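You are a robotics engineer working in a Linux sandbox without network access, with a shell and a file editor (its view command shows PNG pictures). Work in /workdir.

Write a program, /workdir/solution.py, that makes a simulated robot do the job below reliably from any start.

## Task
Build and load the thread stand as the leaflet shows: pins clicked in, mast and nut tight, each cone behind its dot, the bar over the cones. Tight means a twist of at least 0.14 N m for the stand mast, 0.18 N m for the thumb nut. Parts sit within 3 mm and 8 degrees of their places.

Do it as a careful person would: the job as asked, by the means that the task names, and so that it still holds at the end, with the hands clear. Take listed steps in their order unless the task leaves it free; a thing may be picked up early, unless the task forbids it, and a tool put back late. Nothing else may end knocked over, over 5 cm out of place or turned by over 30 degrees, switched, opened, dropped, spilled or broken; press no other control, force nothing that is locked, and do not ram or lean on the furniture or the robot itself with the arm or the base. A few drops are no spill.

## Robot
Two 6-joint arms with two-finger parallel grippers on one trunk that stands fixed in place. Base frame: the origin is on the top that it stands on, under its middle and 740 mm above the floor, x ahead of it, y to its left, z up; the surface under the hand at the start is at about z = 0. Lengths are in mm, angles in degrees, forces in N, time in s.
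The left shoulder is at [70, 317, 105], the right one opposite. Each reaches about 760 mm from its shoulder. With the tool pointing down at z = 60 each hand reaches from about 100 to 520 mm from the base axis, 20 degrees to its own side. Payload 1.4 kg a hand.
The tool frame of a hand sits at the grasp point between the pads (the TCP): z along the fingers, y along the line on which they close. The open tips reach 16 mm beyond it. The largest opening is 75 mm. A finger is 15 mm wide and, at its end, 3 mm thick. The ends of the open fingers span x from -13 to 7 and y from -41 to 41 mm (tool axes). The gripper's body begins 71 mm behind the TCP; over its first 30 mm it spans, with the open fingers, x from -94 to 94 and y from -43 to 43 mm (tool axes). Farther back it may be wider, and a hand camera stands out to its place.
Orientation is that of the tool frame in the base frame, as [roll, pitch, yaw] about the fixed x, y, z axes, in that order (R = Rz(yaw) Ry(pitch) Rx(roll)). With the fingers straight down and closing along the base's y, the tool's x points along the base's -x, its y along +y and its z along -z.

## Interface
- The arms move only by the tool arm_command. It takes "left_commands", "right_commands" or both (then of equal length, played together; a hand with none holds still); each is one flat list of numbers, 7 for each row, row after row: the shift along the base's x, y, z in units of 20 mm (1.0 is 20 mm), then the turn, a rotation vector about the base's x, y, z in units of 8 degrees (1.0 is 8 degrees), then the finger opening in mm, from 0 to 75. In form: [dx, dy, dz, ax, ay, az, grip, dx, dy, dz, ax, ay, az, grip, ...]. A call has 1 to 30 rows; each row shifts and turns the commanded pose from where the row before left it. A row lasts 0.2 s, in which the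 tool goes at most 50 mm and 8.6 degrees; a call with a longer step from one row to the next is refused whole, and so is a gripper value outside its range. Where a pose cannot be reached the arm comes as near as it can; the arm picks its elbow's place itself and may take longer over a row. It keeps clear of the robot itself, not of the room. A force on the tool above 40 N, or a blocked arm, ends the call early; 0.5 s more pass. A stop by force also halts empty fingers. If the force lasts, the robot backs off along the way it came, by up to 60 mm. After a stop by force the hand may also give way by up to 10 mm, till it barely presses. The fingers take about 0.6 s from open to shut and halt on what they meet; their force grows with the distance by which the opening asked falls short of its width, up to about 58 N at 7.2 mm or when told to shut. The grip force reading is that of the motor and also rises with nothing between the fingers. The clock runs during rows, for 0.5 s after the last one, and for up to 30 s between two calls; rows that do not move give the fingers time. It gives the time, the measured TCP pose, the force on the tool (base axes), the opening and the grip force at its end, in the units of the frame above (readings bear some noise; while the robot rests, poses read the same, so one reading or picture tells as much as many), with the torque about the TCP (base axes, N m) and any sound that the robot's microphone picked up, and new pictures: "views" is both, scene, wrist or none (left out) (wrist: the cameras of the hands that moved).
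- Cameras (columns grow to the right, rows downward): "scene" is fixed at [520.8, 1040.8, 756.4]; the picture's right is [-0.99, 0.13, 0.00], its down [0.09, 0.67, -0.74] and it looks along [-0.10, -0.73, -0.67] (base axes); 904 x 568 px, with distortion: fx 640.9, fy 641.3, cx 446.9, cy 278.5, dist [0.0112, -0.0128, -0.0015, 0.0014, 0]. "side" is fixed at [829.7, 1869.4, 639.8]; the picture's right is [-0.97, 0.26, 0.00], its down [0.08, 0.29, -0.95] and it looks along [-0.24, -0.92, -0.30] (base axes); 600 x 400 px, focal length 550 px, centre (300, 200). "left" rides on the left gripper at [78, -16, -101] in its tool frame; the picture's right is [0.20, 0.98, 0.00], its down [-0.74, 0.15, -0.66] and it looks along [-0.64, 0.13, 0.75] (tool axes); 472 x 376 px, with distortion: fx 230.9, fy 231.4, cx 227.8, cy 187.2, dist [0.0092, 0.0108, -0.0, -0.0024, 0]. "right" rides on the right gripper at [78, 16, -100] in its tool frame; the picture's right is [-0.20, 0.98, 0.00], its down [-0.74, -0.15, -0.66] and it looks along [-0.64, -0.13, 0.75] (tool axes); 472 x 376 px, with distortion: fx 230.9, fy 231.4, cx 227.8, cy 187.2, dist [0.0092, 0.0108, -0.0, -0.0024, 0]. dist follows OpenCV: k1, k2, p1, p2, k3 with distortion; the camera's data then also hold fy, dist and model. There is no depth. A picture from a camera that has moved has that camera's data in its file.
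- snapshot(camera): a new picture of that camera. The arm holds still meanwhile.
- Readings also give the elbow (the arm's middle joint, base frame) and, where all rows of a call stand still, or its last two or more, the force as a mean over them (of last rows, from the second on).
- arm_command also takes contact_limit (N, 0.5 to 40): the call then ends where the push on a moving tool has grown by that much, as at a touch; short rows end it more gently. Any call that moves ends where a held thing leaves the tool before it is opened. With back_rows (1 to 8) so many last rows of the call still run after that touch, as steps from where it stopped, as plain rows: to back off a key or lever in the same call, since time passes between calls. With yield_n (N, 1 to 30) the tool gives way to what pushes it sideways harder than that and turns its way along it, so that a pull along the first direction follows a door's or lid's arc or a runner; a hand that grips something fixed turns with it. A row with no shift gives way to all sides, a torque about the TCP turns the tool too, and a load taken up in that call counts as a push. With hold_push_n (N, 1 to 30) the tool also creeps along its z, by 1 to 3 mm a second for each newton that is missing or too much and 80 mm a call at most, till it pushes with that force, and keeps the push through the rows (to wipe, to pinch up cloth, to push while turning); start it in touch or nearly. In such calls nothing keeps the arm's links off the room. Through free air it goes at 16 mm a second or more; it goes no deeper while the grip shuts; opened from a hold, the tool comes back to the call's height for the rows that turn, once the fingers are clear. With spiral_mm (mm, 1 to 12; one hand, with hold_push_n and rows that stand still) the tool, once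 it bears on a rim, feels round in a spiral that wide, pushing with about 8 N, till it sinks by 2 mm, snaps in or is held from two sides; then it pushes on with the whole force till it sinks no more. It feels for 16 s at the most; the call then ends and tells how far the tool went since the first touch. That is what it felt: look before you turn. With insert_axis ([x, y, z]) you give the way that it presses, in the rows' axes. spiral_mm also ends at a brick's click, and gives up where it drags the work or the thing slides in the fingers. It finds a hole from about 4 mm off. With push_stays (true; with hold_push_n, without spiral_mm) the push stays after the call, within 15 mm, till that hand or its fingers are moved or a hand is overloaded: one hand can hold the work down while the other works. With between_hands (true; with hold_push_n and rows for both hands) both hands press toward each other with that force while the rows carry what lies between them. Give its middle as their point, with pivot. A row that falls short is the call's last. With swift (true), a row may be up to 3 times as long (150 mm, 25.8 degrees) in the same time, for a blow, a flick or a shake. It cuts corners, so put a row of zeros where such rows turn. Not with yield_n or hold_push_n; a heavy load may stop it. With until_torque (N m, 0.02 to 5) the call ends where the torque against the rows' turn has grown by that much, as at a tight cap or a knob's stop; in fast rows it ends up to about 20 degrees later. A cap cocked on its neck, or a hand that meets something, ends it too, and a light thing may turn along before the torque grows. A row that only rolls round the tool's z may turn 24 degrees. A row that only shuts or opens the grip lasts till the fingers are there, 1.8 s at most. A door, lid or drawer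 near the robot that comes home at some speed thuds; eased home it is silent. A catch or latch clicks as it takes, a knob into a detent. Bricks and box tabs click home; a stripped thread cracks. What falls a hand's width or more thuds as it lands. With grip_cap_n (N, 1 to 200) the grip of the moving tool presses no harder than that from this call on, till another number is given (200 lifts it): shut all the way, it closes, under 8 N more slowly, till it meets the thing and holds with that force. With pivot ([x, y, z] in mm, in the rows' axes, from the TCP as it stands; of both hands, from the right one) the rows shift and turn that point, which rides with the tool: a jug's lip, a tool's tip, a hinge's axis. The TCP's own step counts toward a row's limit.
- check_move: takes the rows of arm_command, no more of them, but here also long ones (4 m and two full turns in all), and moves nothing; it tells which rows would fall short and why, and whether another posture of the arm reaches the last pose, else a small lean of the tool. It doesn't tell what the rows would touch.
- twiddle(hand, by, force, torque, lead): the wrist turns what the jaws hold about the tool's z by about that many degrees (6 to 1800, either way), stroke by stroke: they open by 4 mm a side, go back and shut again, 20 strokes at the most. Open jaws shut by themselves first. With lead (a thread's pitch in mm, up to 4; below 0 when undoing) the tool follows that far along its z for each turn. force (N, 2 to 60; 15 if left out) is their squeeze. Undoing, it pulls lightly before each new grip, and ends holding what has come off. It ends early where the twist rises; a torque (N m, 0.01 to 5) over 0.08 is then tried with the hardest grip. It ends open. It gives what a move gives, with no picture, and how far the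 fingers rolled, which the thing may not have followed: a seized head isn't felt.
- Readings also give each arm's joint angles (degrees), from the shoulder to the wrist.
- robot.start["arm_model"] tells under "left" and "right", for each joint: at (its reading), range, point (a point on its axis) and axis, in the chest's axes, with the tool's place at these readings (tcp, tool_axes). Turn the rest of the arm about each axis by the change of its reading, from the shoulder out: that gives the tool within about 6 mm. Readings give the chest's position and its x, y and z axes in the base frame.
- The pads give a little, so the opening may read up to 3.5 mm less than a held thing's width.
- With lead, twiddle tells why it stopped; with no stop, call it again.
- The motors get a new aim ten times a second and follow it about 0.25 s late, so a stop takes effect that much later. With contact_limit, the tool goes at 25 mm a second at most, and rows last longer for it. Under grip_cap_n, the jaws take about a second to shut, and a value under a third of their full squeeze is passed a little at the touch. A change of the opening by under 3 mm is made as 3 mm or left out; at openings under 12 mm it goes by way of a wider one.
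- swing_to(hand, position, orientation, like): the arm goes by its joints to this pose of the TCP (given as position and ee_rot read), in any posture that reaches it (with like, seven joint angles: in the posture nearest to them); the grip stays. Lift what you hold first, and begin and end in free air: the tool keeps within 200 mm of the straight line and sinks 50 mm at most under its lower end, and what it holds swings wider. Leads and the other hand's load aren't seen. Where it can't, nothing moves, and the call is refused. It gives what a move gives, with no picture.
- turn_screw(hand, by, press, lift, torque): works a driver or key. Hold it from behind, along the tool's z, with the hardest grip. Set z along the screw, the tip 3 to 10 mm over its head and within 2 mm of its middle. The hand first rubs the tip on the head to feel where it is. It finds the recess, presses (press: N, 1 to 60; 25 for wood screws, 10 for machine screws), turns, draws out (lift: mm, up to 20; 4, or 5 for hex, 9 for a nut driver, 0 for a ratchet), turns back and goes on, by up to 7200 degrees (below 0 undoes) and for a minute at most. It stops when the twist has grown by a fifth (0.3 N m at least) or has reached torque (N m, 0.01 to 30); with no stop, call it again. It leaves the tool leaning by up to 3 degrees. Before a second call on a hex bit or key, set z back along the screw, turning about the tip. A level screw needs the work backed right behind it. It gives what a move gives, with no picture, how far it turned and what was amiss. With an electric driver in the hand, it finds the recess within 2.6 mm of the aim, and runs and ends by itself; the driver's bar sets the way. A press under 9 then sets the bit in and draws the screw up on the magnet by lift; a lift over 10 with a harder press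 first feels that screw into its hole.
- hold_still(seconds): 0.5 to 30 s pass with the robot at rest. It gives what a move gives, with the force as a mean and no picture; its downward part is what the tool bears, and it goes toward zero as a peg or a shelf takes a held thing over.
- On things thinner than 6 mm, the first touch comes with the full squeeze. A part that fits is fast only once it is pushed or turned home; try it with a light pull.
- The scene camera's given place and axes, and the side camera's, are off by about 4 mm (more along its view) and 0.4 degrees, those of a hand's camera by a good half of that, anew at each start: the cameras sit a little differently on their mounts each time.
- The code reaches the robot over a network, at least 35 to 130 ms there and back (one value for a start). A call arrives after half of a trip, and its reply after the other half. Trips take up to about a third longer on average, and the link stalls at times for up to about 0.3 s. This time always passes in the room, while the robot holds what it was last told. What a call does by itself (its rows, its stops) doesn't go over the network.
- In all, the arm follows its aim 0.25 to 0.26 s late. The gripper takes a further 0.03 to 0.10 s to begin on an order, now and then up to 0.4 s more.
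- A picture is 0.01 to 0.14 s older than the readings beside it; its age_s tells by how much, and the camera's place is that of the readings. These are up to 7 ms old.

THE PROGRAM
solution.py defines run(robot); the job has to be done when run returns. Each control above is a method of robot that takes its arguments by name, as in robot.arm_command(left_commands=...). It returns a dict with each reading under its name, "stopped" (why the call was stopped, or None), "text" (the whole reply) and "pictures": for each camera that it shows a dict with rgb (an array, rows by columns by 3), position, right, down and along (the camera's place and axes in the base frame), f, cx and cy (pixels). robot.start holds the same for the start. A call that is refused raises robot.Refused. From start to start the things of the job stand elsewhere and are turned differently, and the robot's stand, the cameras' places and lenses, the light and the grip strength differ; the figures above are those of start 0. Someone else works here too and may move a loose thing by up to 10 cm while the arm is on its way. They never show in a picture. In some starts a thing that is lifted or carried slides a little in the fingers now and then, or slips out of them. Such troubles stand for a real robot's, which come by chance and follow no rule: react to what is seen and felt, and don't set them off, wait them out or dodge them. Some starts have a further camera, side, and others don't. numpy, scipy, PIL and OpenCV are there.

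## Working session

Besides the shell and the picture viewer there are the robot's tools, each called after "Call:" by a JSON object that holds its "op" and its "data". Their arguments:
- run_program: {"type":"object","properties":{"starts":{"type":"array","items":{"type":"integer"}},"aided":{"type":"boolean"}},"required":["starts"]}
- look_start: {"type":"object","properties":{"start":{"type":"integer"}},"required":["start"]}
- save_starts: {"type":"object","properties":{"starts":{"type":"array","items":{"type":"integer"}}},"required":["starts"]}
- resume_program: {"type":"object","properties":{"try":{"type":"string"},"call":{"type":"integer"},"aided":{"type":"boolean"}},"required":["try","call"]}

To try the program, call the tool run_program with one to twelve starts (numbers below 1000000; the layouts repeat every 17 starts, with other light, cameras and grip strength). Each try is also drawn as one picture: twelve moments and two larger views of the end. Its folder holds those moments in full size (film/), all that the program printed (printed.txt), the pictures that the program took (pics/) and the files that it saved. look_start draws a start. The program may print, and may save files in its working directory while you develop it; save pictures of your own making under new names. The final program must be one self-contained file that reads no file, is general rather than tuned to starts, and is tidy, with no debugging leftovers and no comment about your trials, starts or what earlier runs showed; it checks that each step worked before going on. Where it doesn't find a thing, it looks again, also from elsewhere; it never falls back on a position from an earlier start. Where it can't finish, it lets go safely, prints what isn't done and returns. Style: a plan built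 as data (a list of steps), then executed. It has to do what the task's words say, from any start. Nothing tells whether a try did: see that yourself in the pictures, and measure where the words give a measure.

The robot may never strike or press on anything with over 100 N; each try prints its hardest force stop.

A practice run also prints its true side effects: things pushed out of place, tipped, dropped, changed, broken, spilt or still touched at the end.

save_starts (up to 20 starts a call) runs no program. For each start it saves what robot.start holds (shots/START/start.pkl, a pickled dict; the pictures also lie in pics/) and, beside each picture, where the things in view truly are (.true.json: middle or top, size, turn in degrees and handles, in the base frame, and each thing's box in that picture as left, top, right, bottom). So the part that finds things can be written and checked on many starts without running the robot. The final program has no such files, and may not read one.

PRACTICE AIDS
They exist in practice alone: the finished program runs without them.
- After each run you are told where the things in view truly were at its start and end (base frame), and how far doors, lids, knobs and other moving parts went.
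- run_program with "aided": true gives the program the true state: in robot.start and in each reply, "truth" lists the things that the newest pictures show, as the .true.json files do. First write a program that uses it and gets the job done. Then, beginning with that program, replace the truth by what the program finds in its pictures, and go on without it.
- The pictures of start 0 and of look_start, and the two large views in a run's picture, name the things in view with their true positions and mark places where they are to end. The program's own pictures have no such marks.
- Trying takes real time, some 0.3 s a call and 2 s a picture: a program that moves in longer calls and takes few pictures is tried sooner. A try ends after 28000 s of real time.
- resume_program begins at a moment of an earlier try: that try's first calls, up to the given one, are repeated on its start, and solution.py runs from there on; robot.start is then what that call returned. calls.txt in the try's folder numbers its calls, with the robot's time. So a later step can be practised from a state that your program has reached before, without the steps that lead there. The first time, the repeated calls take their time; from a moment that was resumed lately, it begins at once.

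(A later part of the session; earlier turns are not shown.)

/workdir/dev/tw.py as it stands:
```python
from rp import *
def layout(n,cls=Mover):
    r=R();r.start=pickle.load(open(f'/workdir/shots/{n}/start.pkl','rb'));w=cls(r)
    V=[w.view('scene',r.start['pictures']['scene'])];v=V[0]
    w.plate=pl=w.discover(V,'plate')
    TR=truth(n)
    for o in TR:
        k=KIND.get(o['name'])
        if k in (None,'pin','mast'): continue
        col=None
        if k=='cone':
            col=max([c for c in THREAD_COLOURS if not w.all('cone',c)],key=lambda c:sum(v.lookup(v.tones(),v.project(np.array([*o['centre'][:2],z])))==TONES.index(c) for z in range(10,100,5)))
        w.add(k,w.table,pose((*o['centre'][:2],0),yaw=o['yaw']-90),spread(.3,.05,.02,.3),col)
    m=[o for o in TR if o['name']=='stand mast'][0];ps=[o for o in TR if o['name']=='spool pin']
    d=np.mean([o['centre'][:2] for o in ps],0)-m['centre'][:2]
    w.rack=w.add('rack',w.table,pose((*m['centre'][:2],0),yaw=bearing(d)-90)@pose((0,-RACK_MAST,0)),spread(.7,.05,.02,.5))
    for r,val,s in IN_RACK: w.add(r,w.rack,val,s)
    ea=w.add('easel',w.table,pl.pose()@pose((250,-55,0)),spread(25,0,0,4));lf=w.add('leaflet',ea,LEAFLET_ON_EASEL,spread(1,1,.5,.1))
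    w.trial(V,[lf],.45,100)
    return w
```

```bash
cd /workdir && cat dev/src/70_grasp.py dev/src/80_hands.py
```

```text
# ---------------------------------------------------------------- choosing how to hold things

@dataclass(frozen=True)
class Grip:
    """How a kind of thing is held."""
    height: float  # of the TCP above the thing's foot
    width: float  # of the thing between the pads
    squeeze: float
    lean: float  # the preferred angle between the fingers and the thing's axis
    setback: float = 0.0  # how far the TCP stays short of that axis
    spins: tuple = tuple(range(0, 360, 10))  # directions, in the thing's frame, to reach along
    drawback: float = 0.0  # how far the hand draws back as it lifts
    leans: tuple = tuple(range(5, 56, 5))

    @property
    def wide(self):
        return self.width + 26

    @property
    def loose(self):
        return self.width + 16

    def tool(self, spin, lean):
        """The tool's pose in the thing's frame."""
        return tool_pose(self.height * UP - np.sign(lean) * self.setback * towards(spin), spin, lean)


GRIPS = {"mast": Grip(134, 24, 40, 25), "pin": Grip(60, 12, 60, 15),
         "holder": Grip(26, 31, 30, 15), "cone": Grip(82, 44, 25, 20),
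         "bar": Grip(20, 22, 60, 35, 8, (90, 270)), "nut": Grip(21, 29, 34, 35, 6),
         "cushion": Grip(27.5, 38, 25, 40, 6)}
# Grips that bring in what lies too near or too far for those above.
FETCHING_GRIPS = {"bar": replace(GRIPS["bar"], setback=70),
                  "cushion": Grip(31, 38, 15, 55, 15, drawback=15),
                  "holder": Grip(31, 31, 20, 55, 12, drawback=15),
                  "cone": Grip(82, 44, 25, 55, 10, drawback=15)}
# Grips that stand a fallen thing up, and those that lay it down again where that can be done.
RIGHTING_GRIPS = {kind: replace(GRIPS[kind], lean=55, leans=(45, 50, 55, 60, 65, 70), **changes)
                  for kind, changes in (("cone", {"squeeze": 35}), ("pin", {"setback": 12}),
                                        ("mast", {"setback": 7, "squeeze": 60}))}
TURNING_GRIPS = {kind: replace(grip, lean=100, leans=(70, 85, 100, 115, -65, -80, -95, -110))
                 for kind, grip in RIGHTING_GRIPS.items()}
LIFT = 32.0


def grip_for(thing):
    return (RIGHTING_GRIPS if lying(thing.pose()) else GRIPS)[thing.kind]


@dataclass
class Reach:
    """One way for an arm to have a thing in hand at some place."""
    merit: float
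    arm: Arm = None
    grip: Grip = None
    gap: float = 0.0  # of the open fingers
    place: Fixed = None  # where the thing is, or is to go
    lean: float = 0.0
    spin: float = 0.0
    standoff: np.ndarray = None  # from where the open hand comes, or whither it leaves

    def tool(self, thing, spin=None):
        return thing.pose() @ self.grip.tool(self.spin if spin is None else spin, self.lean)


NO_REACH = Reach(-99.0, grip=GRIPS["pin"])


def ease(q):
    """A penalty, zero or less, for postures near the arm's limits or with a much bent wrist."""
    q = np.nan_to_num(q)
    return -(0.8 * (12 - joint_margin(q)).clip(0) + 0.25 * (40 - q[..., 2]).clip(0)
             + 0.05 * np.abs(q[..., 4] - 90) + 0.02 * np.abs(q[..., 5]))


def comfort(space, poses):
    """The merit of poses of the tool, by their room and their posture; -99 where impossible."""
    q = space.arm.angles_for(poses)
    room = space.clearance(q)
    return np.where(room < 3, -99, 3 * (room - 9).clip(None, 0) + 0.5 * room.clip(9, 22) + ease(q))


def reaches(world, arm, thing, grip, gap, place, rise, sweep):
    """For each lean, the best reach at a thing at a place with the fingers open by gap. The thing
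    comes or leaves straight up by rise, and is turned by sweep to either side."""
    T = place.pose()
    space = Space(world, arm, gap, alone=True, work=(thing, T))
    options = list(itertools.product(grip.leans, (0, 180) if lying(T) else grip.spins))
    tools = np.array([T @ grip.tool(spin, lean) for lean, spin in options])
    merit, back = np.full(len(options), 99.0), np.cross(UP, tools[:, :3, 1])

    def worth(poses):
        out, live = np.full(len(poses), -99.0), merit > -20
        if live.any():
            out[live] = comfort(space, poses[live])
        return out

    def moved(by):
        out = tools.copy()
        out[:, :3, 3] += by
        return out

    for turn in {0, sweep, -sweep, sweep / 2, -sweep / 2}:
        merit = np.minimum(merit, worth(T @ pose(yaw=turn) @ inv(T) @ tools))
    for part in (1, 0.5):
        merit = np.minimum(merit, worth(moved(part * (rise * UP + grip.drawback * back))) + 3)
    top = max(carry(T, piece)[:, 2].max() for piece in thing.shape.hulls)
    ways = [np.outer(top + 40 - tools[:, 2, 3], UP), back * (grip.width / 2 + 45) + 25 * UP]
    exits = [np.min([worth(moved(part * way)) + 4 * part for part in (1, 0.7, 0.35)], 0) - 2 * k
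             for k, way in enumerate(ways)]
    merit = np.minimum(merit, np.max(exits, 0))
    best = dict.fromkeys(grip.leans, NO_REACH)
    for k, (lean, spin) in enumerate(options):
        if merit[k] > best[lean].merit:
            best[lean] = Reach(merit[k], arm, grip, gap, place, lean, spin,
                               ways[np.argmax(exits, 0)[k]][k])
    return list(best.values())


def takes(world, thing, grip, place):
    """The reaches, by arm and lean, for taking a thing that stands at a place."""
    return [reach for arm in world.arms.values()
            for reach in reaches(world, arm, thing, grip, grip.wide, place, LIFT, 0)]


def puts(world, thing, grip, places, rise=LIFT, sweep=0):
    """The reaches, by arm and lean, for putting a thing at the best of some places."""
    found = [[reach for arm in world.arms.values()
              for reach in reaches(world, arm, thing, grip, grip.loose, place, rise, sweep)]
             for place in places]
    return [best_reach(rivals) for rivals in zip(*found)]


@dataclass
class Carry:
    """A thing with a take and a put by the same arm at the same lean."""
    thing: Thing
    take: Reach
    put: Reach

    @property
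    def merit(self):
        merits = self.take.merit, self.put.merit
        return min(merits) + 0.2 * max(merits) - 0.12 * abs(abs(self.put.lean) - self.put.grip.lean)


def best_carry(thing, take_reaches, put_reaches):
    return max((Carry(thing, *pair) for pair in zip(take_reaches, put_reaches)), key=lambda c: c.merit)


def free_spots(world, thing, arms, rest):
    """Places on the bare table within reach of some arms, well away from everything else, for a
    thing that rests there in some pose."""
    balls = thing.shape.balls()
    for _ in range(3000):
        T = world.table.pose() @ pose(world.rng.uniform((170, -400, 0), (600, 400, 0)),
                                      yaw=world.rng.uniform(0, 360)) @ rest
        points = carry(T, balls[:, :3])
        if (points[:, 0].min() > 135 and all(norm(T[:3, 3] - arm_base(a.side)) < 600 for a in arms)
                and all(other.shape.distance(carry(inv(other.pose()), points)).min() > 35
                        for other in world.things if other is not thing)):
            yield Fixed(world.table, T)


def best_reach(options):
    return max(options, key=lambda reach: reach.merit)


def relay(world, thing, put_reaches):
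    """The best way in two carries by a spot on the table: its merit and the first carry."""
    usual, best = grip_for(thing), (-99.0, None)
    rest, other = ((FALLEN[thing.kind], TURNING_GRIPS[thing.kind]) if lying(thing.pose())
                   else (pose(), FETCHING_GRIPS.get(thing.kind)))
    first_takes = takes(world, thing, usual, thing)
    if other and best_reach(first_takes).merit < 0:
        first_takes = max(first_takes, takes(world, thing, other, thing),
                          key=lambda options: best_reach(options).merit)
    take, put = best_reach(first_takes), best_reach(put_reaches)
    if min(take.merit, put.merit) < -50:
        return best
    for spot in itertools.islice(free_spots(world, thing, (take.arm, put.arm), rest), 40):
        second = best_carry(thing, takes(world, thing, usual, spot), put_reaches)
        if second.merit > best[0]:
            first = best_carry(thing, first_takes, puts(world, thing, take.grip, [spot]))
            best = max(best, (min(first.merit, second.merit), first), key=lambda entry: entry[0])
        if best[0] > min(5, take.merit - 2, put.merit - 2):
            break
    return best


# ---------------------------------------------------------------- taking and putting

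HOVER = 16.0  # how far above the mouth of its guide a part is brought
# Where to try next when a part has come down on the rim of its guide: ahead of the hand, which its
# camera judges worst, and to its left.
PROBES = [(0, 0), (-1.5, 0), (1.5, 0), (0, 0), (-3, 0), (3, 0), (0, 1.6), (0, -1.6), (-1.8, 1.6),
          (1.8, -1.6), (1.8, 1.6), (-1.8, -1.6), (-4.5, 0), (4.5, 0)]


class Handler(Surveyor):
    """Takes things, brings them to their places by sight and by touch, and lets them go."""

    def grasp(self, thing, reach):
        arm = reach.arm

        def goal(part=0.0):
            return shifted(reach.tool(thing), part * reach.standoff)

        if not self.other(arm).parked:
            self.make_way(self.other(arm), arm, arm.angles_for(goal(1))[0])
        self.travel(arm, arm.angles_for(goal(1))[0], reach.gap)
        self.expect(arm, thing)
        self.settle(arm, goal(1), 5, 8)
        self.steer(arm, goal(0.35))
        self.expect(arm, thing)
        self.steer(arm, goal())
        self.expect(arm, thing, 0.3)
        self.settle(arm, goal(), 2, 2.2)
        self.close_on(reach, thing, reach.grip.squeeze)
        thing.hand_over(arm.tool)
        arm.held, arm.spin = thing, reach.spin
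        self.belief.loosen(thing.index, spread(1, 0.3, 1, bool(thing.shape.slabs)))
        self.centre_in_hand(arm)

    def take(self, thing, reach):
        arm = reach.arm
        self.grasp(thing, reach)
        T = arm.tool.pose()
        self.steer(arm, shifted(T, LIFT * UP + reach.grip.drawback * np.cross(UP, T[:3, 1])), push=0)
        arm.doubt += 2
        self.check_hold(arm)

    def expect(self, arm, thing, needed=0.45):
        """Make sure that the hand's camera shows a thing where it is believed to be."""
        count, share = self.look(arm.side).support.get(thing, (0, 0))
        if count >= 10 and share < needed * thing.plainness:
            raise Astray(thing)

    def close_on(self, reach, thing, squeeze):
        arm = reach.arm
        self.set_grip(arm, 0, grip_cap_n=squeeze)
        note("closed", thing.name, arm.gap, inv(thing.pose()) @ arm.tool.pose())  # DBG
        if not -6 < arm.gap - reach.grip.width < 5:
            raise Astray(thing)

    def check_hold(self, arm):
        """Look whether the thing is still in the hand and where, and the plate still in its place."""
        thing = arm.held
        if arm.gap < GRIPS[thing.kind].width - 8:
            raise Slipped(thing)
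        self.belief.loosen(thing.index, spread(z=0.5))
        view = self.look(arm.side)
        note("inhand", inv(thing.value), arm.gap, "%d/%.2f" % view.support.get(thing))  # DBG
        count, share = view.support.get(self.plate, (0, 0))
        if count >= 60 and share < 0.35 * self.plate.plainness:
            raise Astray(self.plate)

    def holding_at(self, reach, height=0.0, aside=(0, 0, 0)):
        """The tool's pose that has the held thing at some height over its place."""
        arm = reach.arm
        T = reach.place.pose() @ pose(aside, yaw=reach.spin - arm.spin)
        return shifted(T, height * UP) @ inv(arm.held.value)

    def offset(self, reach):
        """Where the held thing's foot is, seen from its place, with z up."""
        T = reach.place.pose()
        return carry(inv(pose(T[:3, 3]) if lying(T) else T), reach.arm.held.at())

    def bring(self, reach, height):
        arm = reach.arm
        self.travel(arm, arm.angles_for(self.holding_at(reach, height))[0])
        self.check_hold(arm)

    def second_opinion(self, reach):
        """Let the other hand's camera see how the held thing stands to its place."""
        arm, thing = reach.arm, reach.arm.held
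        self.belief.loosen(thing.index, spread(1.5, 3, 2.5))
        self.centre_in_hand(arm)
        points = np.vstack([thing.at(), reach.place.pose()[:3, 3]])
        self.overlook([self.other(arm)], points, np.ones(2))
        self.busy = arm
        self.check_hold(arm)

    def enter(self, reach, mouth):
        """Lower the held thing into the mouth of its guide, feeling for it if need be."""
        arm, thing = reach.arm, reach.arm.held
        self.steer(arm, self.holding_at(reach, mouth + 8))
        self.check_hold(arm)
        for ahead, left in PROBES:
            aside = ahead * towards(reach.spin) + left * towards(reach.spin + 90)
            for _ in range(4):
                self.alight(arm, self.holding_at(reach, mouth + 4.5, aside))
                if norm((self.offset(reach) - aside)[:2]) < 1.1:
                    break
            before = self.offset(reach)  # DBG
            here, below = arm.angles_for(np.array([self.holding_at(reach, z, aside)
                                                   for z in (self.offset(reach)[2], mouth - 8)]))
            self.proceed(arm, arm.aim + np.outer(np.linspace(0.2, 1, 5), below - here))
            felt = self.offset(reach)  # DBG
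            self.check_hold(arm)
            depth = mouth - self.offset(reach)[2]
            R = rot(-UP * reach.spin * DEG)  # DBG
            note("probe", thing.kind, (ahead, left), R @ before - mouth * UP, R @ felt - mouth * UP, R @ self.offset(reach) - mouth * UP, arm.force[2])  # DBG
            if depth > 2.4:
                return
            if depth < -2:
                thing.value = thing.value @ pose(depth * UP)
            self.steer(arm, self.holding_at(reach, mouth + 7), push=0)
        raise Trouble(f"the {thing.name} did not find its way in")

    def lower(self, reach):
        """Go on down, in short steps, till the held thing bears on something."""
        height = self.offset(reach)[2]
        for _ in range(12):
            goal = max(height - 12, -2)
            self.steer(reach.arm, self.holding_at(reach, goal), 8, push=0)
            before, height = height, self.offset(reach)[2]
            note("lower", self.offset(reach), reach.arm.force)  # DBG
            if height < 1.5 or height > (before + goal) / 2:
                return

    def settle_in(self, reach, height, sigma):
        """From now on the held thing counts as standing at its place."""
        arm, place = reach.arm, reach.place
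        arm.held.put(place.parent, place.value @ pose(height * UP), sigma)
        arm.held, arm.doubt = None, arm.doubt + 2

    def let_go(self, reach):
        arm = reach.arm
        if arm.grip == 0:
            self.relax(arm)
            self.set_grip(arm, reach.grip.loose)
        arm.refuge = shifted(arm.tool.pose(), reach.standoff)
        self.steer(arm, arm.refuge)

    def set_down(self, reach, mouth=0.0):
        """Put the held thing on the table, or into a socket that is so deep."""
        self.bring(reach, max(mouth + HOVER, 25))
        if mouth:
            self.enter(reach, mouth)
            self.lower(reach)
            self.settle_in(reach, self.offset(reach)[2], spread(0.4, 1.5, 0.5))
        else:
            self.lower(reach)
            self.settle_in(reach, 0, spread(3, 0.1, 0.03, 2))
        self.let_go(reach)
        self.look(reach.arm.side)

    def drop_gently(self, arm):
        """Lower the held thing till it touches whatever is below, and open the hand."""
        for height in np.arange(arm.held.at()[2], -5, -20.0):
            if self.play(arm, self.line(arm, shifted(arm.tool.pose(), -min(height + 5, 20) * UP)),
                         contact_limit=12):
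                break
        arm.held.hand_over(self.table)
        arm.held, arm.refuge = None, None
        self.back_off(arm)

    def back_off(self, arm):
        """Stop pressing, open an empty hand and go back to free air."""
        self.relax(arm)
        if not arm.held and arm.grip < arm.gap - 2:
            self.set_grip(arm, arm.gap + 20)
        with contextlib.suppress(Trouble):
            self.steer(arm, shifted(arm.tool.pose(), 40 * UP) if arm.refuge is None else arm.refuge)
```

```bash
cd /workdir && cat dev/src/85_fasten.py dev/src/90_plan.py
```

```text
# ---------------------------------------------------------------- fastening

TIGHT = {"mast": 0.14, "nut": 0.18}  # N m
TWIST_MARGIN = 0.08
# Points on the edges of the shut fingers, from their tip back.
PUSHER = np.array([(0, 0, 17.0)] + [(x, side * y, z) for z, far, y in
                                    ((17, -5, 3), (11, -10.5, 4), (5, -16, 5), (-1, -21.5, 6), (-7, -27, 7))
                                    for x in (5, far) for side in (-1, 1)])


class Builder(Handler):
    """Fastens the parts that are in their places."""

    def arc(self, reach, thing, start, end, **options):
        """Turn the hand about a thing's axis from one spin to another."""
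        spins = np.linspace(start, end, 2 + int(abs(end - start) / 5))[1:]
        poses = np.array([reach.tool(thing, spin) for spin in spins])
        self.follow(reach.arm, reach.arm.angles_for(poses), **options)

    def stroke_ends(self, reach, thing):
        """The spins between which the hand can turn freely about a thing."""
        space = Space(self, reach.arm, reach.gap, work=(thing, thing.pose()))
        ends = []
        for sense in (1, -1):
            spins = reach.spin + sense * np.arange(0, 61, 5)
            merit = comfort(space, np.array([reach.tool(thing, spin) for spin in spins]))
            free = np.cumprod(merit[1:] >= min(0, reach.merit - 2)).sum()
            ends.append(spins[max(free, 3)])
        return ends

    def screw(self, reach, thing, seat):
        """Turn a part clockwise, stroke by stroke, till two strokes in a row end against its seat.
        The squeeze is such that the pads slip before the thread comes to harm."""
        arm, grip, spin = reach.arm, reach.grip, reach.spin
        first, last = self.stroke_ends(reach, thing)
        idle, tight, squeeze = [], 0, grip.squeeze
        for stroke in range(45):
            push = 2 * (stroke < 3)
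            self.arc(reach, thing, spin, last, pace=16 if tight or push else 28, push=push)
            twist = arm.torque[2] - np.median(idle or [0.1])
            note("stroke", spin, last, twist, arm.torque[2], arm.force, thing.value[:3, 3])  # DBG
            tight = tight + 1 if twist > TIGHT[thing.kind] + TWIST_MARGIN else 0
            if not tight and twist > 0.15:
                squeeze += 5
            if push or twist > 0.1:
                self.relax(arm)
            self.set_grip(arm, grip.loose)
            spin = reach.spin if tight == 2 else min(last + 30, first) if tight else first
            self.arc(reach, thing, last, spin, pace=38)
            idle.append(-arm.torque[2])
            self.belief.loosen(thing.index, spread(z=0.5))
            self.expect(arm, thing, 0.3)
            if tight == 2:
                if thing.value[2, 3] > seat + 2.5:
                    raise Trouble(f"the {thing.name} binds above its seat")
                return
            self.settle(arm, reach.tool(thing, spin), 2, 1.5)
            self.close_on(reach, thing, squeeze)
        raise Trouble(f"the {thing.name} does not get tight")

    def centre(self, reach):
        """Set a part that has some play down again till it stands in the middle of its place."""
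        for allowed in np.linspace(0.9, 2, 8):
            self.check_hold(reach.arm)
            note("centre", self.offset(reach))  # DBG
            if norm(self.offset(reach)[:2]) < allowed:
                return
            self.steer(reach.arm, self.holding_at(reach, 9))
            self.alight(reach.arm, self.holding_at(reach, 4))
            self.lower(reach)

    def skew(self, bar):
        """By how much the bar is turned from the row of the cones."""
        return wrap(bearing((inv(self.plate.pose()) @ bar.pose())[:3, 0]), 180)

    def shove(self, bar, turn):
        """The arm and the tool's poses with which shut fingers best turn the bar on the mast."""
        best, T = (-99.0, None, None), bar.pose()
        turns = np.linspace(-4 * np.sign(turn), turn, 3 + int(abs(turn) / 5))
        for arm in self.arms.values():
            spaces = [Space(self, arm, 0, alone=True, work=(bar, T @ pose(yaw=turns[k] + 5 * np.sign(turn))))
                      for k in (0, -1)]
            for end, lean in itertools.product((-125, -95, 95, 125), (20, 30, 40)):
                side = np.sign(end * turn)
                poses = []
                for P in (T @ pose(yaw=angle) for angle in turns):
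                    tip = carry(P, (side * 11, end, -7))
                    heading = bearing(tip - arm_base(arm.side))
                    tool = tool_pose((0, 0, 0), heading, lean)
                    finger = carry(tool, PUSHER)
                    finger = finger[finger[:, 2] < finger[:, 2].min() + 17]
                    out = side * P[:3, 0]
                    poses.append(shifted(tool, tip - finger[0] - out * ((finger - finger[0]) @ out).min()))
                poses = np.array([shifted(poses[0], 35 * UP), *poses, shifted(poses[-1], 35 * UP)])
                merit = min(comfort(spaces[0], poses[:2]).min(), comfort(spaces[1], poses[-2:]).min(),
                            ease(arm.angles_for(poses)).min() + 6) + 0.03 * abs(end) \
                    + 4 * (unit(poses[-2, :3, 2] * [1, 1, 0]) @ -out)
                best = max(best, (merit, arm, poses), key=lambda entry: entry[0])
        note("shove", turn, best[0], best[1].side, best[2][1], best[2][-2])  # DBG
        if best[0] < -30:
            raise Trouble("no arm can turn the bar")
        return best[1:]

    def swivel(self, bar):
        """Push the bar round till it lies over the cones."""
        for allowed in np.linspace(1.5, 4, 7):
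            self.look("scene")
            skew = self.skew(bar)
            note("skew", skew, bar.value)  # DBG
            if abs(skew) < allowed:
                return
            turn = -skew * (0.92 if abs(skew) > 15 else 1)
            arm, poses = self.shove(bar, turn)
            self.travel(arm, arm.angles_for(poses[0])[0], 0)
            self.look(arm.side)
            self.steer(arm, poses[1])
            self.follow(arm, arm.angles_for(poses[2:-1]), 4)
            bar.value = bar.value @ pose(yaw=turn)
            self.belief.loosen(bar.index, spread(0.2, 0, 0.5, 4))
            self.steer(arm, poses[-3])
            self.steer(arm, shifted(arm.tool.pose(), 35 * UP))
            self.look(arm.side)
        raise Trouble("the bar does not stay over the cones")

    def click(self, reach):
        """Press a part down harder and harder till it clicks home."""
        arm, rest = reach.arm, reach.arm.aim
        for _ in range(12):
            if "snap" in self.sounds or arm.force[2] > 30:
                break
            self.proceed(arm, arm.aim + np.outer((0.5, 1), arm.give(arm.q, 3)))
            note("click", arm.force, self.offset(reach))  # DBG
        self.play(arm, rows_along(arm.side, arm.aim, [rest], 20))
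        if "snap" not in self.sounds:
            raise Trouble(f"the {arm.held.name} did not click")


# ---------------------------------------------------------------- the plan

@dataclass(frozen=True)
class Step:
    """A part and its place on the plate."""
    kind: str
    foot: tuple  # in the plate's frame
    mouth: float  # how far above its place the part meets what guides it there
    fastening: str = None
    dot: int = None  # the dot whose colour the part has to have

    def __str__(self):
        return f"the {self.kind} at {self.foot[1]:.0f} mm along the row"


PIN_FOOT, FLANGE = 16.0, 4.0
PIN_TOP, BAR_FOOT = PIN_FOOT + PIN_LENGTH, BOSS_TOP + MAST_SHOULDER
PLAN = [
    Step("mast", (ROW_X, 0, BOSS_TOP), STUD_TOP - BOSS_TOP, "screw"),
    *(Step("pin", (ROW_X, y, PIN_FOOT), BOSS_TOP - PIN_FOOT, "click") for y in STATIONS),
    *(Step("holder", (ROW_X, y, BOSS_TOP), PIN_TOP - BOSS_TOP) for y in STATIONS),
    *(Step("cone", (ROW_X, STATIONS[k], BOSS_TOP + FLANGE), PIN_TOP - BOSS_TOP - FLANGE, "centre", k)
      for k in (1, 2, 0, 3)),
    Step("bar", (ROW_X, 0, BAR_FOOT), MAST_LENGTH - MAST_SHOULDER, "swivel"),
    Step("nut", (ROW_X, 0, BAR_FOOT + 10), MAST_LENGTH - MAST_SHOULDER - 10, "screw"),
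    Step("cushion", (RING_X, 0, PLATE_TOP), 7.2),
]
ATTEMPTS = 8


class Job(Builder):
    """Carries out the plan."""

    def __init__(self, robot):
        super().__init__(robot)
        self.carry, self.source = None, None  # the carry under way, and where its thing came from
        self.fastened, self.done = set(), set()  # steps before and after their inspection

    def part_at(self, step):
        """The part that is believed to be at a step's place, if any."""
        return next((t for t in self.things if t.kind == step.kind and t.parent is self.plate
                     and norm(t.value[:2, 3] - step.foot[:2]) < 15), None)

    def seat_reaches(self, step, thing):
        """The reaches for putting a part at its place; a fallen cone is stood on the table first."""
        if thing.kind == "cone" and lying(thing.pose()):
            spots = itertools.islice(free_spots(self, thing, (), pose()), 25)
            return puts(self, thing, grip_for(thing), spots)
        if thing.parent is self.plate:
            yaws = [bearing(thing.value[:3, 0])]
        else:
            yaws = range(0, 180, 15) if step.fastening == "swivel" else [0]
        places = [Fixed(self.plate, self.plate.pose() @ pose(step.foot, yaw=yaw)) for yaw in yaws]
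        return puts(self, thing, grip_for(thing), places, step.mouth + HOVER,
                    30 * (step.fastening == "screw"))

    def choose(self, step, later):
        """The carry for a step that leaves the best ones for the later steps of its kind; if none
        is good, the first carry of a relay."""
        colour = None if step.dot is None else self.dots[step.dot]
        parts = [t for t in self.all(step.kind, colour) if t.parent is not self.plate]
        steps = [step] + [s for s in later if (s.kind, s.dot) == (step.kind, step.dot)]
        parts = [t for t in parts if lying(t.pose())][:1] or parts
        seats = [self.seat_reaches(s, parts[0]) for s in steps]
        carries = [[best_carry(part, reach, seat) for seat in seats] for part, reach in
                   ((part, takes(self, part, grip_for(part), part)) for part in parts)]
        order = max(itertools.permutations(carries, min(len(parts), len(steps))),
                    key=lambda rows: sum(np.clip(row[k].merit, -8, 9) for k, row in enumerate(rows)))
        best = order[0][0]
        merit = best.merit
        if merit < 0 and best.thing.parent is self.table:
            merit, best = max((merit + 3, best), relay(self, best.thing, seats[0]),
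                              key=lambda entry: entry[0])
        if merit < -25:
            raise Blocked(f"no arm can bring the {step.kind} to its place")
        return best

    def pick_up(self, step, later):
        self.review()
        self.carry = carry = self.choose(step, later)
        self.source = Fixed(carry.thing.parent, carry.thing.pose())
        note("CARRY", carry.thing.name, carry.merit, carry.take.arm.side, carry.take.lean, carry.take.spin, carry.put.spin, carry.put.place.pose())  # DBG
        self.take(carry.thing, carry.take)

    def take_anew(self, step, thing):
        """Grasp a part that is at its place but not yet fastened there."""
        reach = best_reach(self.seat_reaches(step, thing))
        if reach.merit < -25:
            raise Trouble(f"no arm can get at the {thing.name}")
        self.carry, self.source = Carry(thing, reach, reach), reach.place
        note("ANEW", thing.name, reach.merit, thing.value)  # DBG
        self.grasp(thing, reach)

    def fasten(self, step, reach, thing):
        self.sounds = ""
        self.lower(reach)
        if step.fastening == "click":
            self.click(reach)
        if step.fastening == "centre":
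            self.centre(reach)
        height = self.offset(reach)[2] if step.fastening == "screw" else 0
        play = 1.2 if step.fastening == "centre" else 0.4
        self.settle_in(reach, height, spread(play, 1.5, 0.5, 3 * bool(thing.shape.slabs)))
        if step.fastening == "screw":
            self.screw(reach, thing, step.foot[2])
        self.fastened.add(step)
        self.let_go(reach)

    def inspect(self, step, thing):
        """Make sure by sight that a part sits at its place."""
        view = self.look(self.busy.side)
        for _ in range(3):
            self.reconsider(view, thing, spread(z=10), 0.12)
            count, share = view.support[thing]
            note("MOUNTED", thing.name, thing.value, count, share)  # DBG
            if count >= 15 and share > 0.55 * thing.plainness:
                break
            view = self.overlook(list(self.arms.values()), thing.at([thing.shape.height * UP]), [1.0])
        else:
            raise Astray(thing)
        if norm(thing.value[:3, 3] - step.foot) > 2.7:
            self.fastened.discard(step)
            raise Trouble(f"the {thing.name} does not sit right")

    def perform(self, step, later):
        """Do a step, or what is left of it."""
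        while step not in self.fastened or not self.part_at(step):
            self.fastened.discard(step)
            if self.part_at(step):
                self.take_anew(step, self.part_at(step))
            else:
                if self.carry and self.carry.put.arm.held:
                    self.second_opinion(self.carry.put)
                else:
                    self.pick_up(step, later)
                reach = self.carry.put
                mouth = step.mouth * (reach.place.parent is self.plate)
                if not mouth or reach.grip is not GRIPS[step.kind]:
                    self.set_down(reach, mouth)
                    continue
                self.bring(reach, mouth + HOVER)
                self.enter(reach, mouth)
            self.fasten(step, self.carry.put, self.carry.thing)
        self.inspect(step, self.part_at(step))
        if step.fastening == "swivel":
            self.swivel(self.part_at(step))
        self.done.add(step)

    def recover(self, trouble):
        """Get the hand into free air, and find what has gone astray."""
        note("TROUBLE", trouble)  # DBG
        arm = self.busy
        if isinstance(trouble, Slipped):
            trouble.thing.hand_over(self.table)
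            arm.held, self.lost = None, trouble.thing
        self.back_off(arm)
        if isinstance(trouble, Astray):
            self.lost = self.rack if trouble.thing.parent is self.rack else trouble.thing
        if self.lost:
            thing, before = self.lost, self.lost.at()
            ends = (self.source, self.carry.put.place) if self.carry and self.carry.thing is thing else ()
            self.seek(thing, [place for place in ends if place.parent is not self.table])
            if isinstance(trouble, Astray) and norm(thing.at() - before) < 4:
                trouble.thing.plainness *= 0.6

    def achieve(self, step, later):
        trouble = None
        for _ in range(ATTEMPTS):
            try:
                if trouble:
                    self.recover(trouble)
                return self.perform(step, later)
            except Trouble as new:
                trouble = new
        raise trouble

    def work_off(self, pending):
        """Do steps in their order; one whose part is hemmed in waits for the others of its kind."""
        postponed = set()
        while pending:
            step = pending.pop(0)
            checkpoint(self)  # DBG
            try:
                self.achieve(step, pending)
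            except Blocked:
                peers = sum(other.kind == step.kind for other in pending)
                if not peers or step in postponed or any(arm.held for arm in self.arms.values()):
                    raise
                postponed.add(step)
                pending.insert(peers, step)

    def audit(self, plan):
        """Look the finished stand over; if the nut has dragged the bar along, both are to do again."""
        bar, = self.all("bar")
        self.belief.loosen(bar.index, spread(yaw=5))
        self.look("scene")
        holes = bar.at([(0, y, 0) for y in STATIONS])
        self.overlook(list(self.arms.values()), holes, np.ones(len(holes)))
        note("AUDIT", self.skew(bar))  # DBG
        if abs(self.skew(bar)) > 6:
            self.done -= {step for step in plan if step.kind in ("bar", "nut")}
            self.fastened -= {step for step in plan if step.kind == "nut"}

    def stand_back(self):
        """Give back what a hand still holds, and draw both hands away."""
        for arm in self.arms.values():
            with contextlib.suppress(Trouble):
                if arm.held:
                    self.back_off(arm)
                    self.set_down(replace(self.carry.take, place=self.source),
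                                  (RACK_TOP - RACK_FLOOR) * (self.source.parent is self.rack))
            with contextlib.suppress(Trouble):
                if arm.held:
                    self.drop_gently(arm)
                if arm.refuge is not None:
                    self.back_off(arm)
                self.make_way(arm, self.other(arm), self.other(arm).q)

    def execute(self, plan):
        try:
            self.survey()
            for _ in range(3):
                self.work_off([step for step in plan if step not in self.done])
                self.audit(plan)
                if self.done == set(plan):
                    break
        except Trouble as trouble:
            note("GIVING UP", trouble)  # DBG
            print(f"Giving up: {trouble}.")
        finally:
            self.stand_back()
            undone = [str(step) for step in plan if step not in self.done]
            print("Not done: " + "; ".join(undone) if undone else "The thread stand is built and loaded.")


def run(robot):
    Job(robot).execute(PLAN)
```

```bash
cd /workdir && cat dev/src/50_world.py dev/src/65_survey.py
```

```text
# ---------------------------------------------------------------- the robot and its surroundings

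LOOSE = [("holder", None)] * 4 + [("cone", c) for c in THREAD_COLOURS] \
    + [("bar", None), ("nut", None), ("cushion", None)]
IN_RACK = [("mast", pose((0, RACK_MAST, RACK_FLOOR)), spread(0.6, 0.1, 0.7))] \
    + [("pin", pose((0, y, RACK_FLOOR)), spread(0.5, 0.1, 1)) for y in RACK_PINS]
LEAFLET_ON_EASEL = pose((-55, 0, 130), rot((0, -60 * DEG, 0)))


class Arm:
    """An arm's read joint angles (q), those it was told (aim), and where its tool truly is."""

    def __init__(self, belief, side, start):
        self.side, self.held, self.grip, self.parked = side, None, OPEN, False
        self.spin = 0.0  # from which side of the held thing the hand reaches
        self.refuge = None  # the pose in free air from which the hand went to its work
        self.shunned = np.zeros((0, 6))  # postures in which the robot would go no farther
        self.joints = Joints(belief, side)
        self.read(start)
        self.tool = Frame(belief, self.joints, pose(), spread(1, 1, 0.3, 0.3))
        mount = inv(self.joints.pose()) @ camera_pose(start["pictures"][side])
        self.camera = Frame(belief, self.tool, mount, spread(2, 3.5, 0.25, 0.25))
        self.aim = self.q.copy()
        self.lag, self.way, self.doubt = FRICTION_LAG.copy(), np.zeros(6), 1.0

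    def angles_in(self, reply):
        R = Rotation.from_euler("xyz", reply[f"{self.side}_ee_rot"], degrees=True).as_matrix()
        q = inverse(self.side, pose(reply[f"{self.side}_position"], R))[0]
        coarse = np.delete(reply[f"{self.side}_joint angles"], 2)
        return q if np.abs(q - coarse).max() < 1.5 else coarse

    def read(self, reply):
        self.q, self.gap = self.angles_in(reply), reply[f"{self.side}_finger_gap"]
        self.force = np.array(reply[f"{self.side}_force"])
        self.torque = np.array(reply[f"{self.side}_torque"])
        self.joints.update(self.q)

    def angles_for(self, T):
        """The readings at which the tool truly is at these poses."""
        T = inv(self.joints.base.value) @ T @ inv(self.tool.value)
        return inverse(self.side, T) - self.joints.error()

    def tool_at(self, q):
        T = forward(self.side, q + self.joints.error())[0]
        return self.joints.base.value @ T @ self.tool.value

    def give(self, q, push):
        """How far the joints give way when the TCP presses down with a force."""
        T, points, axes = (a[0] for a in forward(self.side, q + self.joints.error()))
        return push * np.cross(T[:3, 3] - points, axes)[:, 2] / 1000 / STIFFNESS

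    def learn(self, miss, way, moved):
        """Adapt to the sag and friction that made the joints miss their goal; the more so, the
        farther they have moved."""
        self.doubt += 0.06 + min(moved / 25, 1)
        self.doubt /= self.doubt + 1
        self.aim = self.aim - self.doubt * miss * np.abs(way)
        self.lag = np.clip(self.lag + 0.07 * miss * way, 0.6 * FRICTION_LAG, 1.8 * FRICTION_LAG)

    def balls_at(self, q, hand):
        """The given balls of the hand followed by those of the links, for rows of readings."""
        T, points, axes = forward(self.side, q + self.joints.error())
        T = self.joints.base.value @ T @ self.tool.value
        points += (carry(self.joints.base.value, points) - points) * np.c_[[0, 0, 0.5, 1, 1, 1]]
        centres = hand[:, :3] @ T[:, :3, :3].transpose(0, 2, 1) + T[:, None, :3, 3]
        radii = np.broadcast_to(hand[:, 3:], (len(T), len(hand), 1))
        return np.concatenate([np.dstack([centres, radii]), link_balls(points, axes, self.side)], 1)

    def balls(self):
        return np.vstack([self.balls_at(self.q, hand_balls(self.side, self.gap))[0],
                          foot_balls(self.side)])


class World:
    """Keeps track of the robot and the things from readings and pictures."""

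    def __init__(self, robot):
        self.robot, self.belief, self.sounds, start = robot, Belief(), "", robot.start
        self.arms = {side: Arm(self.belief, side, start) for side in SIGN}
        self.table = Frame(self.belief, None, pose(), spread(12, yaw=0.6))
        self.scene = Frame(self.belief, self.table, camera_pose(start["pictures"]["scene"]),
                           spread(4, 7, 0.4, 0.4))
        self.gains = {name: np.ones(3) for name in start["pictures"]}
        self.things, self.plate, self.rack, self.dots, self.lost = [], None, None, None, None
        for side, arm in self.arms.items():
            view = self.view(side, start["pictures"][side])
            fit(self.belief, view, [Fingers(arm.tool, arm.gap)], [])

    def call(self, control, **arguments):
        try:
            reply = getattr(self.robot, control)(**arguments)
        except self.robot.Refused as refusal:
            raise Trouble(f"the robot refused a call ({refusal})") from refusal
        self.sounds += str(reply.get("heard", ""))
        if "left_position" in reply:
            for arm in self.arms.values():
                arm.read(reply)
        return reply

    def other(self, arm):
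        return self.arms["left" if arm.side == "right" else "right"]

    def all(self, kind, colour=None):
        return [t for t in self.things if t.kind == kind and t.colour == colour]

    def add(self, kind, parent, value, sigma, colour=None):
        self.things.append(Thing(self.belief, kind, parent, value, sigma, colour))
        return self.things[-1]

    def view(self, name, picture):
        arm = self.arms.get(name)
        balls = np.vstack([POLE_BALLS] + [a.balls() for a in self.arms.values() if a is not arm])
        view = View(picture, arm.camera if arm else self.scene, balls)
        if arm:
            view.covered = view.silhouette(carry(arm.tool.pose(), piece)
                                           for piece in hand_outlines(name, arm.gap))
        self.gains[name] = view.balance(self.gains[name])
        return view

    def look(self, name, picture=None):
        """Take a picture and learn from it; view.support tells how well each thing fitted."""
        picture = picture or self.call("snapshot", camera=name)["pictures"][name]
        view = self.view(name, picture)
        for thing in self.things:
            if thing.parent is self.table:
                self.belief.loosen(thing.index, spread(0.1, yaw=0.03))
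        self.match(view, [t for t in self.things if t.kind != "easel" and t is not self.lost], 0.4)
        if name in self.arms:
            if self.arms[name].held:
                self.follow_slide(view, self.arms[name])
            view.camera = Fixed(self.table, view.pose())
        note("look", name, view)  # DBG
        return view

    def follow_slide(self, view, arm):
        thing = arm.held
        for sigma, gain in ((spread(z=7), 0.05), (spread(2, 6, 3, 3 * bool(thing.shape.slabs)), 0.14)):
            self.reconsider(view, thing, sigma, gain, arm)

    def reconsider(self, view, thing, sigma, gain, arm=None):
        """Take a thing, maybe in an arm's hand, to have shifted if that suits a view clearly better."""
        saved, (count, share) = self.belief.save(), view.support[thing]
        needed, points = max(share + gain, 0.62), count * share + 2.5
        before = thing.value  # DBG
        self.belief.loosen(thing.index, sigma)
        if arm:
            self.centre_in_hand(arm)
        (count, share), = fit(self.belief, view, [thing], self.things, needed)
        if share >= needed and count * share > points:
            note("SLID", thing.name, view.support[thing][1], share, inv(before) @ thing.value)  # DBG
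            view.support[thing] = count, share
        else:
            self.belief.restore(saved)

    def centre_in_hand(self, arm):
        """Learn that the pads hold the thing midway between them and square to them."""
        thing = arm.held
        pinch = carry(inv(thing.value), (0, 0, 0))
        points = [(0, 0, pinch[2] - 40), (0, 0, pinch[2] + 40)]
        if thing.shape.slabs:
            points += [(0, 40, pinch[2])]
        across = thing.value[1, :3]
        slopes = np.zeros((len(points), len(self.belief.cov)))
        slopes[:, thing.index] = [np.r_[across, np.cross(p, across)] for p in points]
        self.belief.observe(slopes, -carry(thing.value, points)[:, 1], 0.4)

    def match(self, view, group, needed, leeway=1000.0):
        support = fit(self.belief, view, group, self.things, needed, leeway) if group else []
        view.support.update(zip(group, support))
        return support

    def trial(self, views, group, needed=0.55, leeway=10.0):
        """Fit a group to views; returns its number of visible outline points and the share of
        them that lie on edges, both counted over the views that show it best."""
        ranked = sorted(views, key=lambda view: -len(Edges(view, group, self.things)))[:3]
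        for view in ranked:
            self.match(view, group, needed, leeway)
        support = [s for view in ranked for s in Edges(view, group, self.things).support()]
        count = sum(n for n, _ in support)
        return count, sum(n * share for n, share in support) / max(count, 1)

    def best_of(self, views, group, poses, needed=0.62, enough=0.85):
        """Move the first of a group to that one of the poses from which the group fits best."""
        best, kept, saved = needed, None, self.belief.save()
        for T in poses:
            group[0].put(self.table, inv(self.table.pose()) @ T,
                         spread(40, 0.1, 0.03, 8 if lying(T) else 4 * bool(group[0].shape.slabs)))
            count, share = self.trial(views, group, leeway=20 if lying(T) else 10)
            if count >= 25 and share > best:
                best, kept = share, self.belief.save()
            self.belief.restore(saved)
            if best > enough:
                break
        if kept:
            self.belief.restore(kept)
        return kept is not None

    def vacant(self, T, group):
        """Whether a thing could stand at T without cutting into others or the robot's feet."""
        point = carry(T, [(0, 0, 4)])
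        feet = np.vstack([POLE_BALLS[:1], *(foot_balls(side)[:1] for side in SIGN)])
        return (norm(feet[:, :2] - point[:, :2]) > 60).all() and all(
            other.shape.distance(carry(inv(other.pose()), point))[0] > 8
            for other in self.things if other not in group)

    def locate(self, views, thing, within=np.inf):
        """Look for a thing on the table; it keeps its old place if it is not found. One that is
        sought within some distance of that place may have fallen over."""
        group = [thing] + [t for t in self.things if t.rides_on(thing)]
        if thing.kind == "rack":
            known = [thing.pose()] if thing is self.rack else []
            return self.best_of(views, group, known + Search(views, []).racks(), 0.5, 0.65)
        search = Search(views, [t for t in self.things if t not in group])

        def places(kind, count, yaws=(0,)):
            free = [T for T in search.places(kind, thing.colour)
                    if self.vacant(T, group) and norm(T[:2, 3] - thing.at()[:2]) < within]
            return [T @ pose(yaw=yaw) for T in free[:count] for yaw in yaws]

        if thing.kind == "plate":
            return self.best_of(views, group, places("plate", 2, (0, 180)), 0.65, 1)
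        if thing.kind in FALLEN and within < np.inf:
            fallen = [T @ FALLEN[thing.kind] for T in places(f"fallen {thing.kind}", 3, (0, 180))]
            return self.best_of(views, group, places(thing.kind, 3) + fallen, enough=1)
        return self.best_of(views, group, places(thing.kind, 5))

    def discover(self, views, kind, colour=None, riders=()):
        """Add a thing, with those that ride on it, if the views show one."""
        count = len(self.things)
        thing = self.add(kind, self.table, pose((0, 0, -500)), spread(), colour)
        for rider, value, sigma in riders:
            self.add(rider, thing, value, sigma)
        if self.locate(views, thing):
            return thing
        while len(self.things) > count:
            gone = self.things.pop()
            for view in views:
                view.support.pop(gone, None)
            self.belief.drop_last()
        return None


# ---------------------------------------------------------------- surveying the table

ABOVE_ALL = 205.0
TABLE_GRID = np.array([(x, y, 0.0) for x in range(60, 800, 40) for y in range(-680, 700, 40)])


class Surveyor(Mover):
    """Finds the things at the start, and again when one is not where it was."""

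    def missing(self):
        wanted = [("plate", None), ("rack", None), *LOOSE]
        for thing in self.things:
            if (thing.kind, thing.colour) in wanted:
                wanted.remove((thing.kind, thing.colour))
        return wanted

    def take_stock(self, views):
        """Add all that the views show; big things first, as they hide or resemble small ones."""
        if not self.plate:
            self.plate = self.discover(views, "plate")
            if not self.plate:
                return
            self.add_leaflet(views)
        self.rack = self.rack or self.discover(views, "rack", riders=IN_RACK)
        for kind, colour in dict.fromkeys(self.missing()):
            while (kind, colour) in self.missing() and self.rack and self.discover(views, kind, colour):
                pass
        order, votes = Search(views, []).dots(self.plate.pose())
        if not self.dots and votes.min() >= 10:
            self.dots, self.plate.shape = order, plate_shape(order)

    def add_leaflet(self, views):
        """The leaflet stands on its easel behind the plate."""
        easel = self.add("easel", self.table, pose(), spread())
        leaflet = self.add("leaflet", easel, LEAFLET_ON_EASEL, spread(1, 1, 0.5, 0.1))
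        fits, saved = [], self.belief.save()
        for y in (-55, -115, 5):
            easel.put(self.table, self.plate.value @ pose((250, y, 0)), spread(25, yaw=4))
            count, share = self.trial(views, [leaflet], 0.45, 100)
            fits.append((count * share ** 3, self.belief.save()))
            self.belief.restore(saved)
        self.belief.restore(max(fits, key=lambda entry: entry[0])[1])

    def overlook(self, arms, points, worth, floor=0.0):
        """Look at some points with the hand's camera that can see them best."""
        arm, q = self.vantage(arms, points, worth, floor)
        if arm:
            with contextlib.suppress(Blocked):
                self.travel(arm, q, floor=floor)
        return self.look((arm or arms[0]).side)

    def open_ground(self):
        """Points of the table within reach, and not behind the plate's back edge."""
        points = TABLE_GRID[np.any([norm(TABLE_GRID - arm_base(s)) < 740 for s in SIGN], 0)]
        if self.plate:
            points = points[carry(inv(self.plate.pose()), points)[:, 0] < BACK_OF_TABLE - 40]
        for easel in self.all("easel"):
            points = points[easel.shape.distance(carry(inv(easel.pose()), points)) > 10]
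        return points

    def survey(self):
        arms = list(self.arms.values())
        views = [self.view("scene", self.robot.start["pictures"]["scene"])]
        for arm in arms:
            self.rise(arm)
        views.append(self.look("scene"))
        self.take_stock(views)
        points = self.open_ground()
        worth = np.exp(-(norm(points - (300, 0, 0)) / 550) ** 2) * (1 - 0.8 * views[-1].shows(points))
        for k in range(14):
            if k < len(arms) and self.plate:
                marks = self.plate.at([(x, y, 10) for x in (-60, 60) for y in (-170, -60, 60, 170)])
                views.append(self.overlook([arms[k]], marks, np.ones(len(marks)), ABOVE_ALL))
            elif self.missing() or not self.dots:
                views.append(self.overlook(arms, points, worth, ABOVE_ALL))
            else:
                return
            worth *= 1 - 0.8 * sight(views[-1].pose(), points)
            self.take_stock(views)
        if self.missing() or not self.dots:
            raise Trouble(f"could not find: {[kind for kind, _ in self.missing()] or 'the dots'}")

    def review(self):
        """See by the scene's camera whether all stands where it stood, and follow what has moved."""
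        view = self.look("scene")
        for thing in self.things:
            count, share = view.support.get(thing, (0, 0))
            if thing.parent is self.table and count >= 15 and share < 0.4:
                before = thing.at()  # DBG
                self.locate([view], thing, 130)
                note("REVIEW", thing.name, count, share, before, thing.at())  # DBG
        return view

    def seek(self, thing, guesses=()):
        """Find a thing that is not where it was, looking from elsewhere if need be. Guesses are
        places off the table's top where it may be."""
        arms = [arm for arm in self.arms.values() if not arm.held]
        self.lost, points = thing, self.open_ground()
        worth = 0.02 + np.exp(-(norm(points[:, :2] - thing.at()[:2]) / 140) ** 2)
        views = [self.review(), self.look(self.busy.side)]
        for attempt in range(7):
            if self.recognise(views, thing, guesses) or self.locate(views, thing, 160 + 100 * attempt):
                note("FOUND", thing.name, attempt, thing.pose())  # DBG
                self.lost = None
                return
            views.append(self.overlook(arms, points, worth, ABOVE_ALL))
            worth *= 1 - 0.7 * sight(views[-1].pose(), points)
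        raise Trouble(f"the {thing.name} is nowhere to be found")

    def recognise(self, views, thing, guesses):
        saved = self.belief.save()
        for guess in guesses:
            thing.put(guess.parent, guess.value.copy(), spread(1, 4, 1, 20 * bool(thing.shape.slabs)))
            count, share = self.trial(views, [thing], leeway=60)
            if count >= 25 and share > 0.7:
                return True
            self.belief.restore(saved)
        return False
```

```bash
cd /workdir && ls runs | tail -30; cat tmp/e15.py; cat tmp/e12.py; cat dev/nt.sh dev/tr.sh; cat tmp/t42.py
```

```text
014_start1
015_start1
016_start1
017_start1
018_start1
019_start2
019_start3
019_start4
019_start5
020_start0
020_start10
020_start11
020_start12
020_start13
020_start14
020_start4
020_start5
020_start6
020_start7
020_start8
020_start9
021_start14
022_start11
022_start12
022_start29
022_start32
023_start0
023_start14
023_start16
023_start8
import traceback
class Done(Exception): pass
class DJob(Job):
    def take(s,thing,reach):
        if thing.kind=='cone' and thing in s.dropped and not lying(thing.pose()): raise Done()
        super().take(thing,reach)
        if thing in s.dropped or (thing.kind!='cone' and any(t.kind==thing.kind for t in s.dropped)): return
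        s.dropped.append(thing);arm=reach.arm;best=(-99,None)
        for spot in itertools.islice(free_spots(s,thing,[arm],pose()),150):
            room=min(o.shape.distance(carry(inv(o.pose()),[spot.pose()[:3,3]]))[0] for o in s.things if o is not thing)
            T=spot.pose()@pose((0,0,25),rot((32*DEG,0,0)))
            qs=arm.angles_for(np.array([T@pose(yaw=y)@inv(thing.value) for y in range(0,360,20)]))
            m=np.minimum(Space(s,arm,arm.gap).clearance(qs),20)+ease(qs)
            if m.max()>12: best=max(best,(min(room,110)+s.rng.uniform(0,10),qs[m.argmax()]),key=lambda e:e[0])
        s.travel(arm,best[1]);s.set_grip(arm,75);s.call('hold_still',seconds=1);s.set_grip(arm,0)
        note('DROPPED',thing.name,thing.at());arm.refuge=None
        raise Slipped(thing)
def run(robot):
    r=Log(robot);w=r.w=DJob(r);w.dropped=[]
    try:
        w.survey()
        for step in [PLAN[9],PLAN[10],PLAN[0],PLAN[1]]:
            try: w.achieve(step,[]);note('RESULT done',step)
            except Done: note('RESULT righted',step)
            except Trouble as t:
                note('RESULT failed',step,t);w.stand_back();w.lost=None
        w.stand_back()
    except Exception as e:
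        note('FAIL',traceback.format_exc());print('FAIL',repr(e))
import traceback
def run(robot):
    if 'STATE' in globals():
        w,x=restore(robot);w.survey=lambda:None
    else:
        r=Log(robot);w=r.w=Job(r)
    try: w.execute(PLAN)
    except Exception as e:
        note('FAIL',traceback.format_exc());print('FAIL',repr(e))
#!/bin/bash
# nt.sh RUN START a b [width] [grep -v pattern]
awk -v a=$3 -v b=$4 '{n=substr($1,2)+0} n>=a&&n<=b' /workdir/runs/$1_start$2/notes.txt | grep -v -e "${6:-XXXX}" -e 'stops so far: 1.\]$' | cut -c1-${5:-150}
#!/bin/bash
# tr.sh RUN [n]: troubles per start
for d in $(ls -d /workdir/runs/$1_start* | sort -V); do echo "== $(basename $d) probes: $(grep ' probe ' $d/notes.txt | awk '{print substr($4,1,3)}' | uniq -c | awk '{printf "%s%s ",$2,$1}') $(grep AUDIT $d/notes.txt | cut -d' ' -f3-)"; grep -e TROUBLE -e FOUND -e SLID -e REPLY -e ANEW -e FAIL -e GIVING $d/notes.txt | grep -v "\['heard: snap'\]" | sed -e 's/approached as far as the arm can: //' -e 's/  REPLY arm_command//' | cut -c1-150 | head -${2:-8}; done
import sys;sys.path.insert(0,'/workdir/dev')
from tw import *
kind=sys.argv[1]
for n in map(int,sys.argv[2:]):
    w=layout(n,Job);w.dots=THREAD_COLOURS;rng=np.random.default_rng(n)
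    for s in PLAN:
        if s.kind==kind: break
        P=[t for t in w.all(s.kind) if t.parent is not w.plate];P[0].put(w.plate,pose(s.foot),spread())
    saved=w.belief.save()
    for rep in range(4):
        w.belief.restore(saved);t0=time.time()
        steps=[s for s in PLAN if s.kind==kind]
        t=w.all(kind,w.dots[steps[0].dot] if kind=='cone' else None)[0]
        balls=t.shape.balls()
        while True:
            T=pose((*(t.at()[:2]+rng.normal(size=2)*80),0),yaw=rng.uniform(0,360))@FALLEN[kind]
            pts=carry(T,balls[:,:3])
            if pts[:,0].min()>110 and all((o.shape.distance(carry(inv(o.pose()),pts))-balls[:,3]).min()>0 for o in w.things if o is not t): break
        t.put(w.table,T,spread());out=f'{n} {T[:2,3].round()} {bearing(T[:3,2]):.0f}:';post=set()
        while steps:
            s=steps.pop(0)
            try:
                for i in range(5):
                    c=w.choose(s,steps);out+=f' {c.take.arm.side[0]}{c.take.lean:.0f}/{c.merit:.0f}'
                    c.thing.put(c.put.place.parent,c.put.place.value,spread())
                    if c.thing.parent is w.plate: break
                    out+='>'
                if t.parent is w.plate: break
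            except Blocked:
                out+=' B!'
                if s in post or not steps: out+=' FAILED';break
                post.add(s);steps.append(s)
        print(out,'%.0fs'%(time.time()-t0),flush=True)
```

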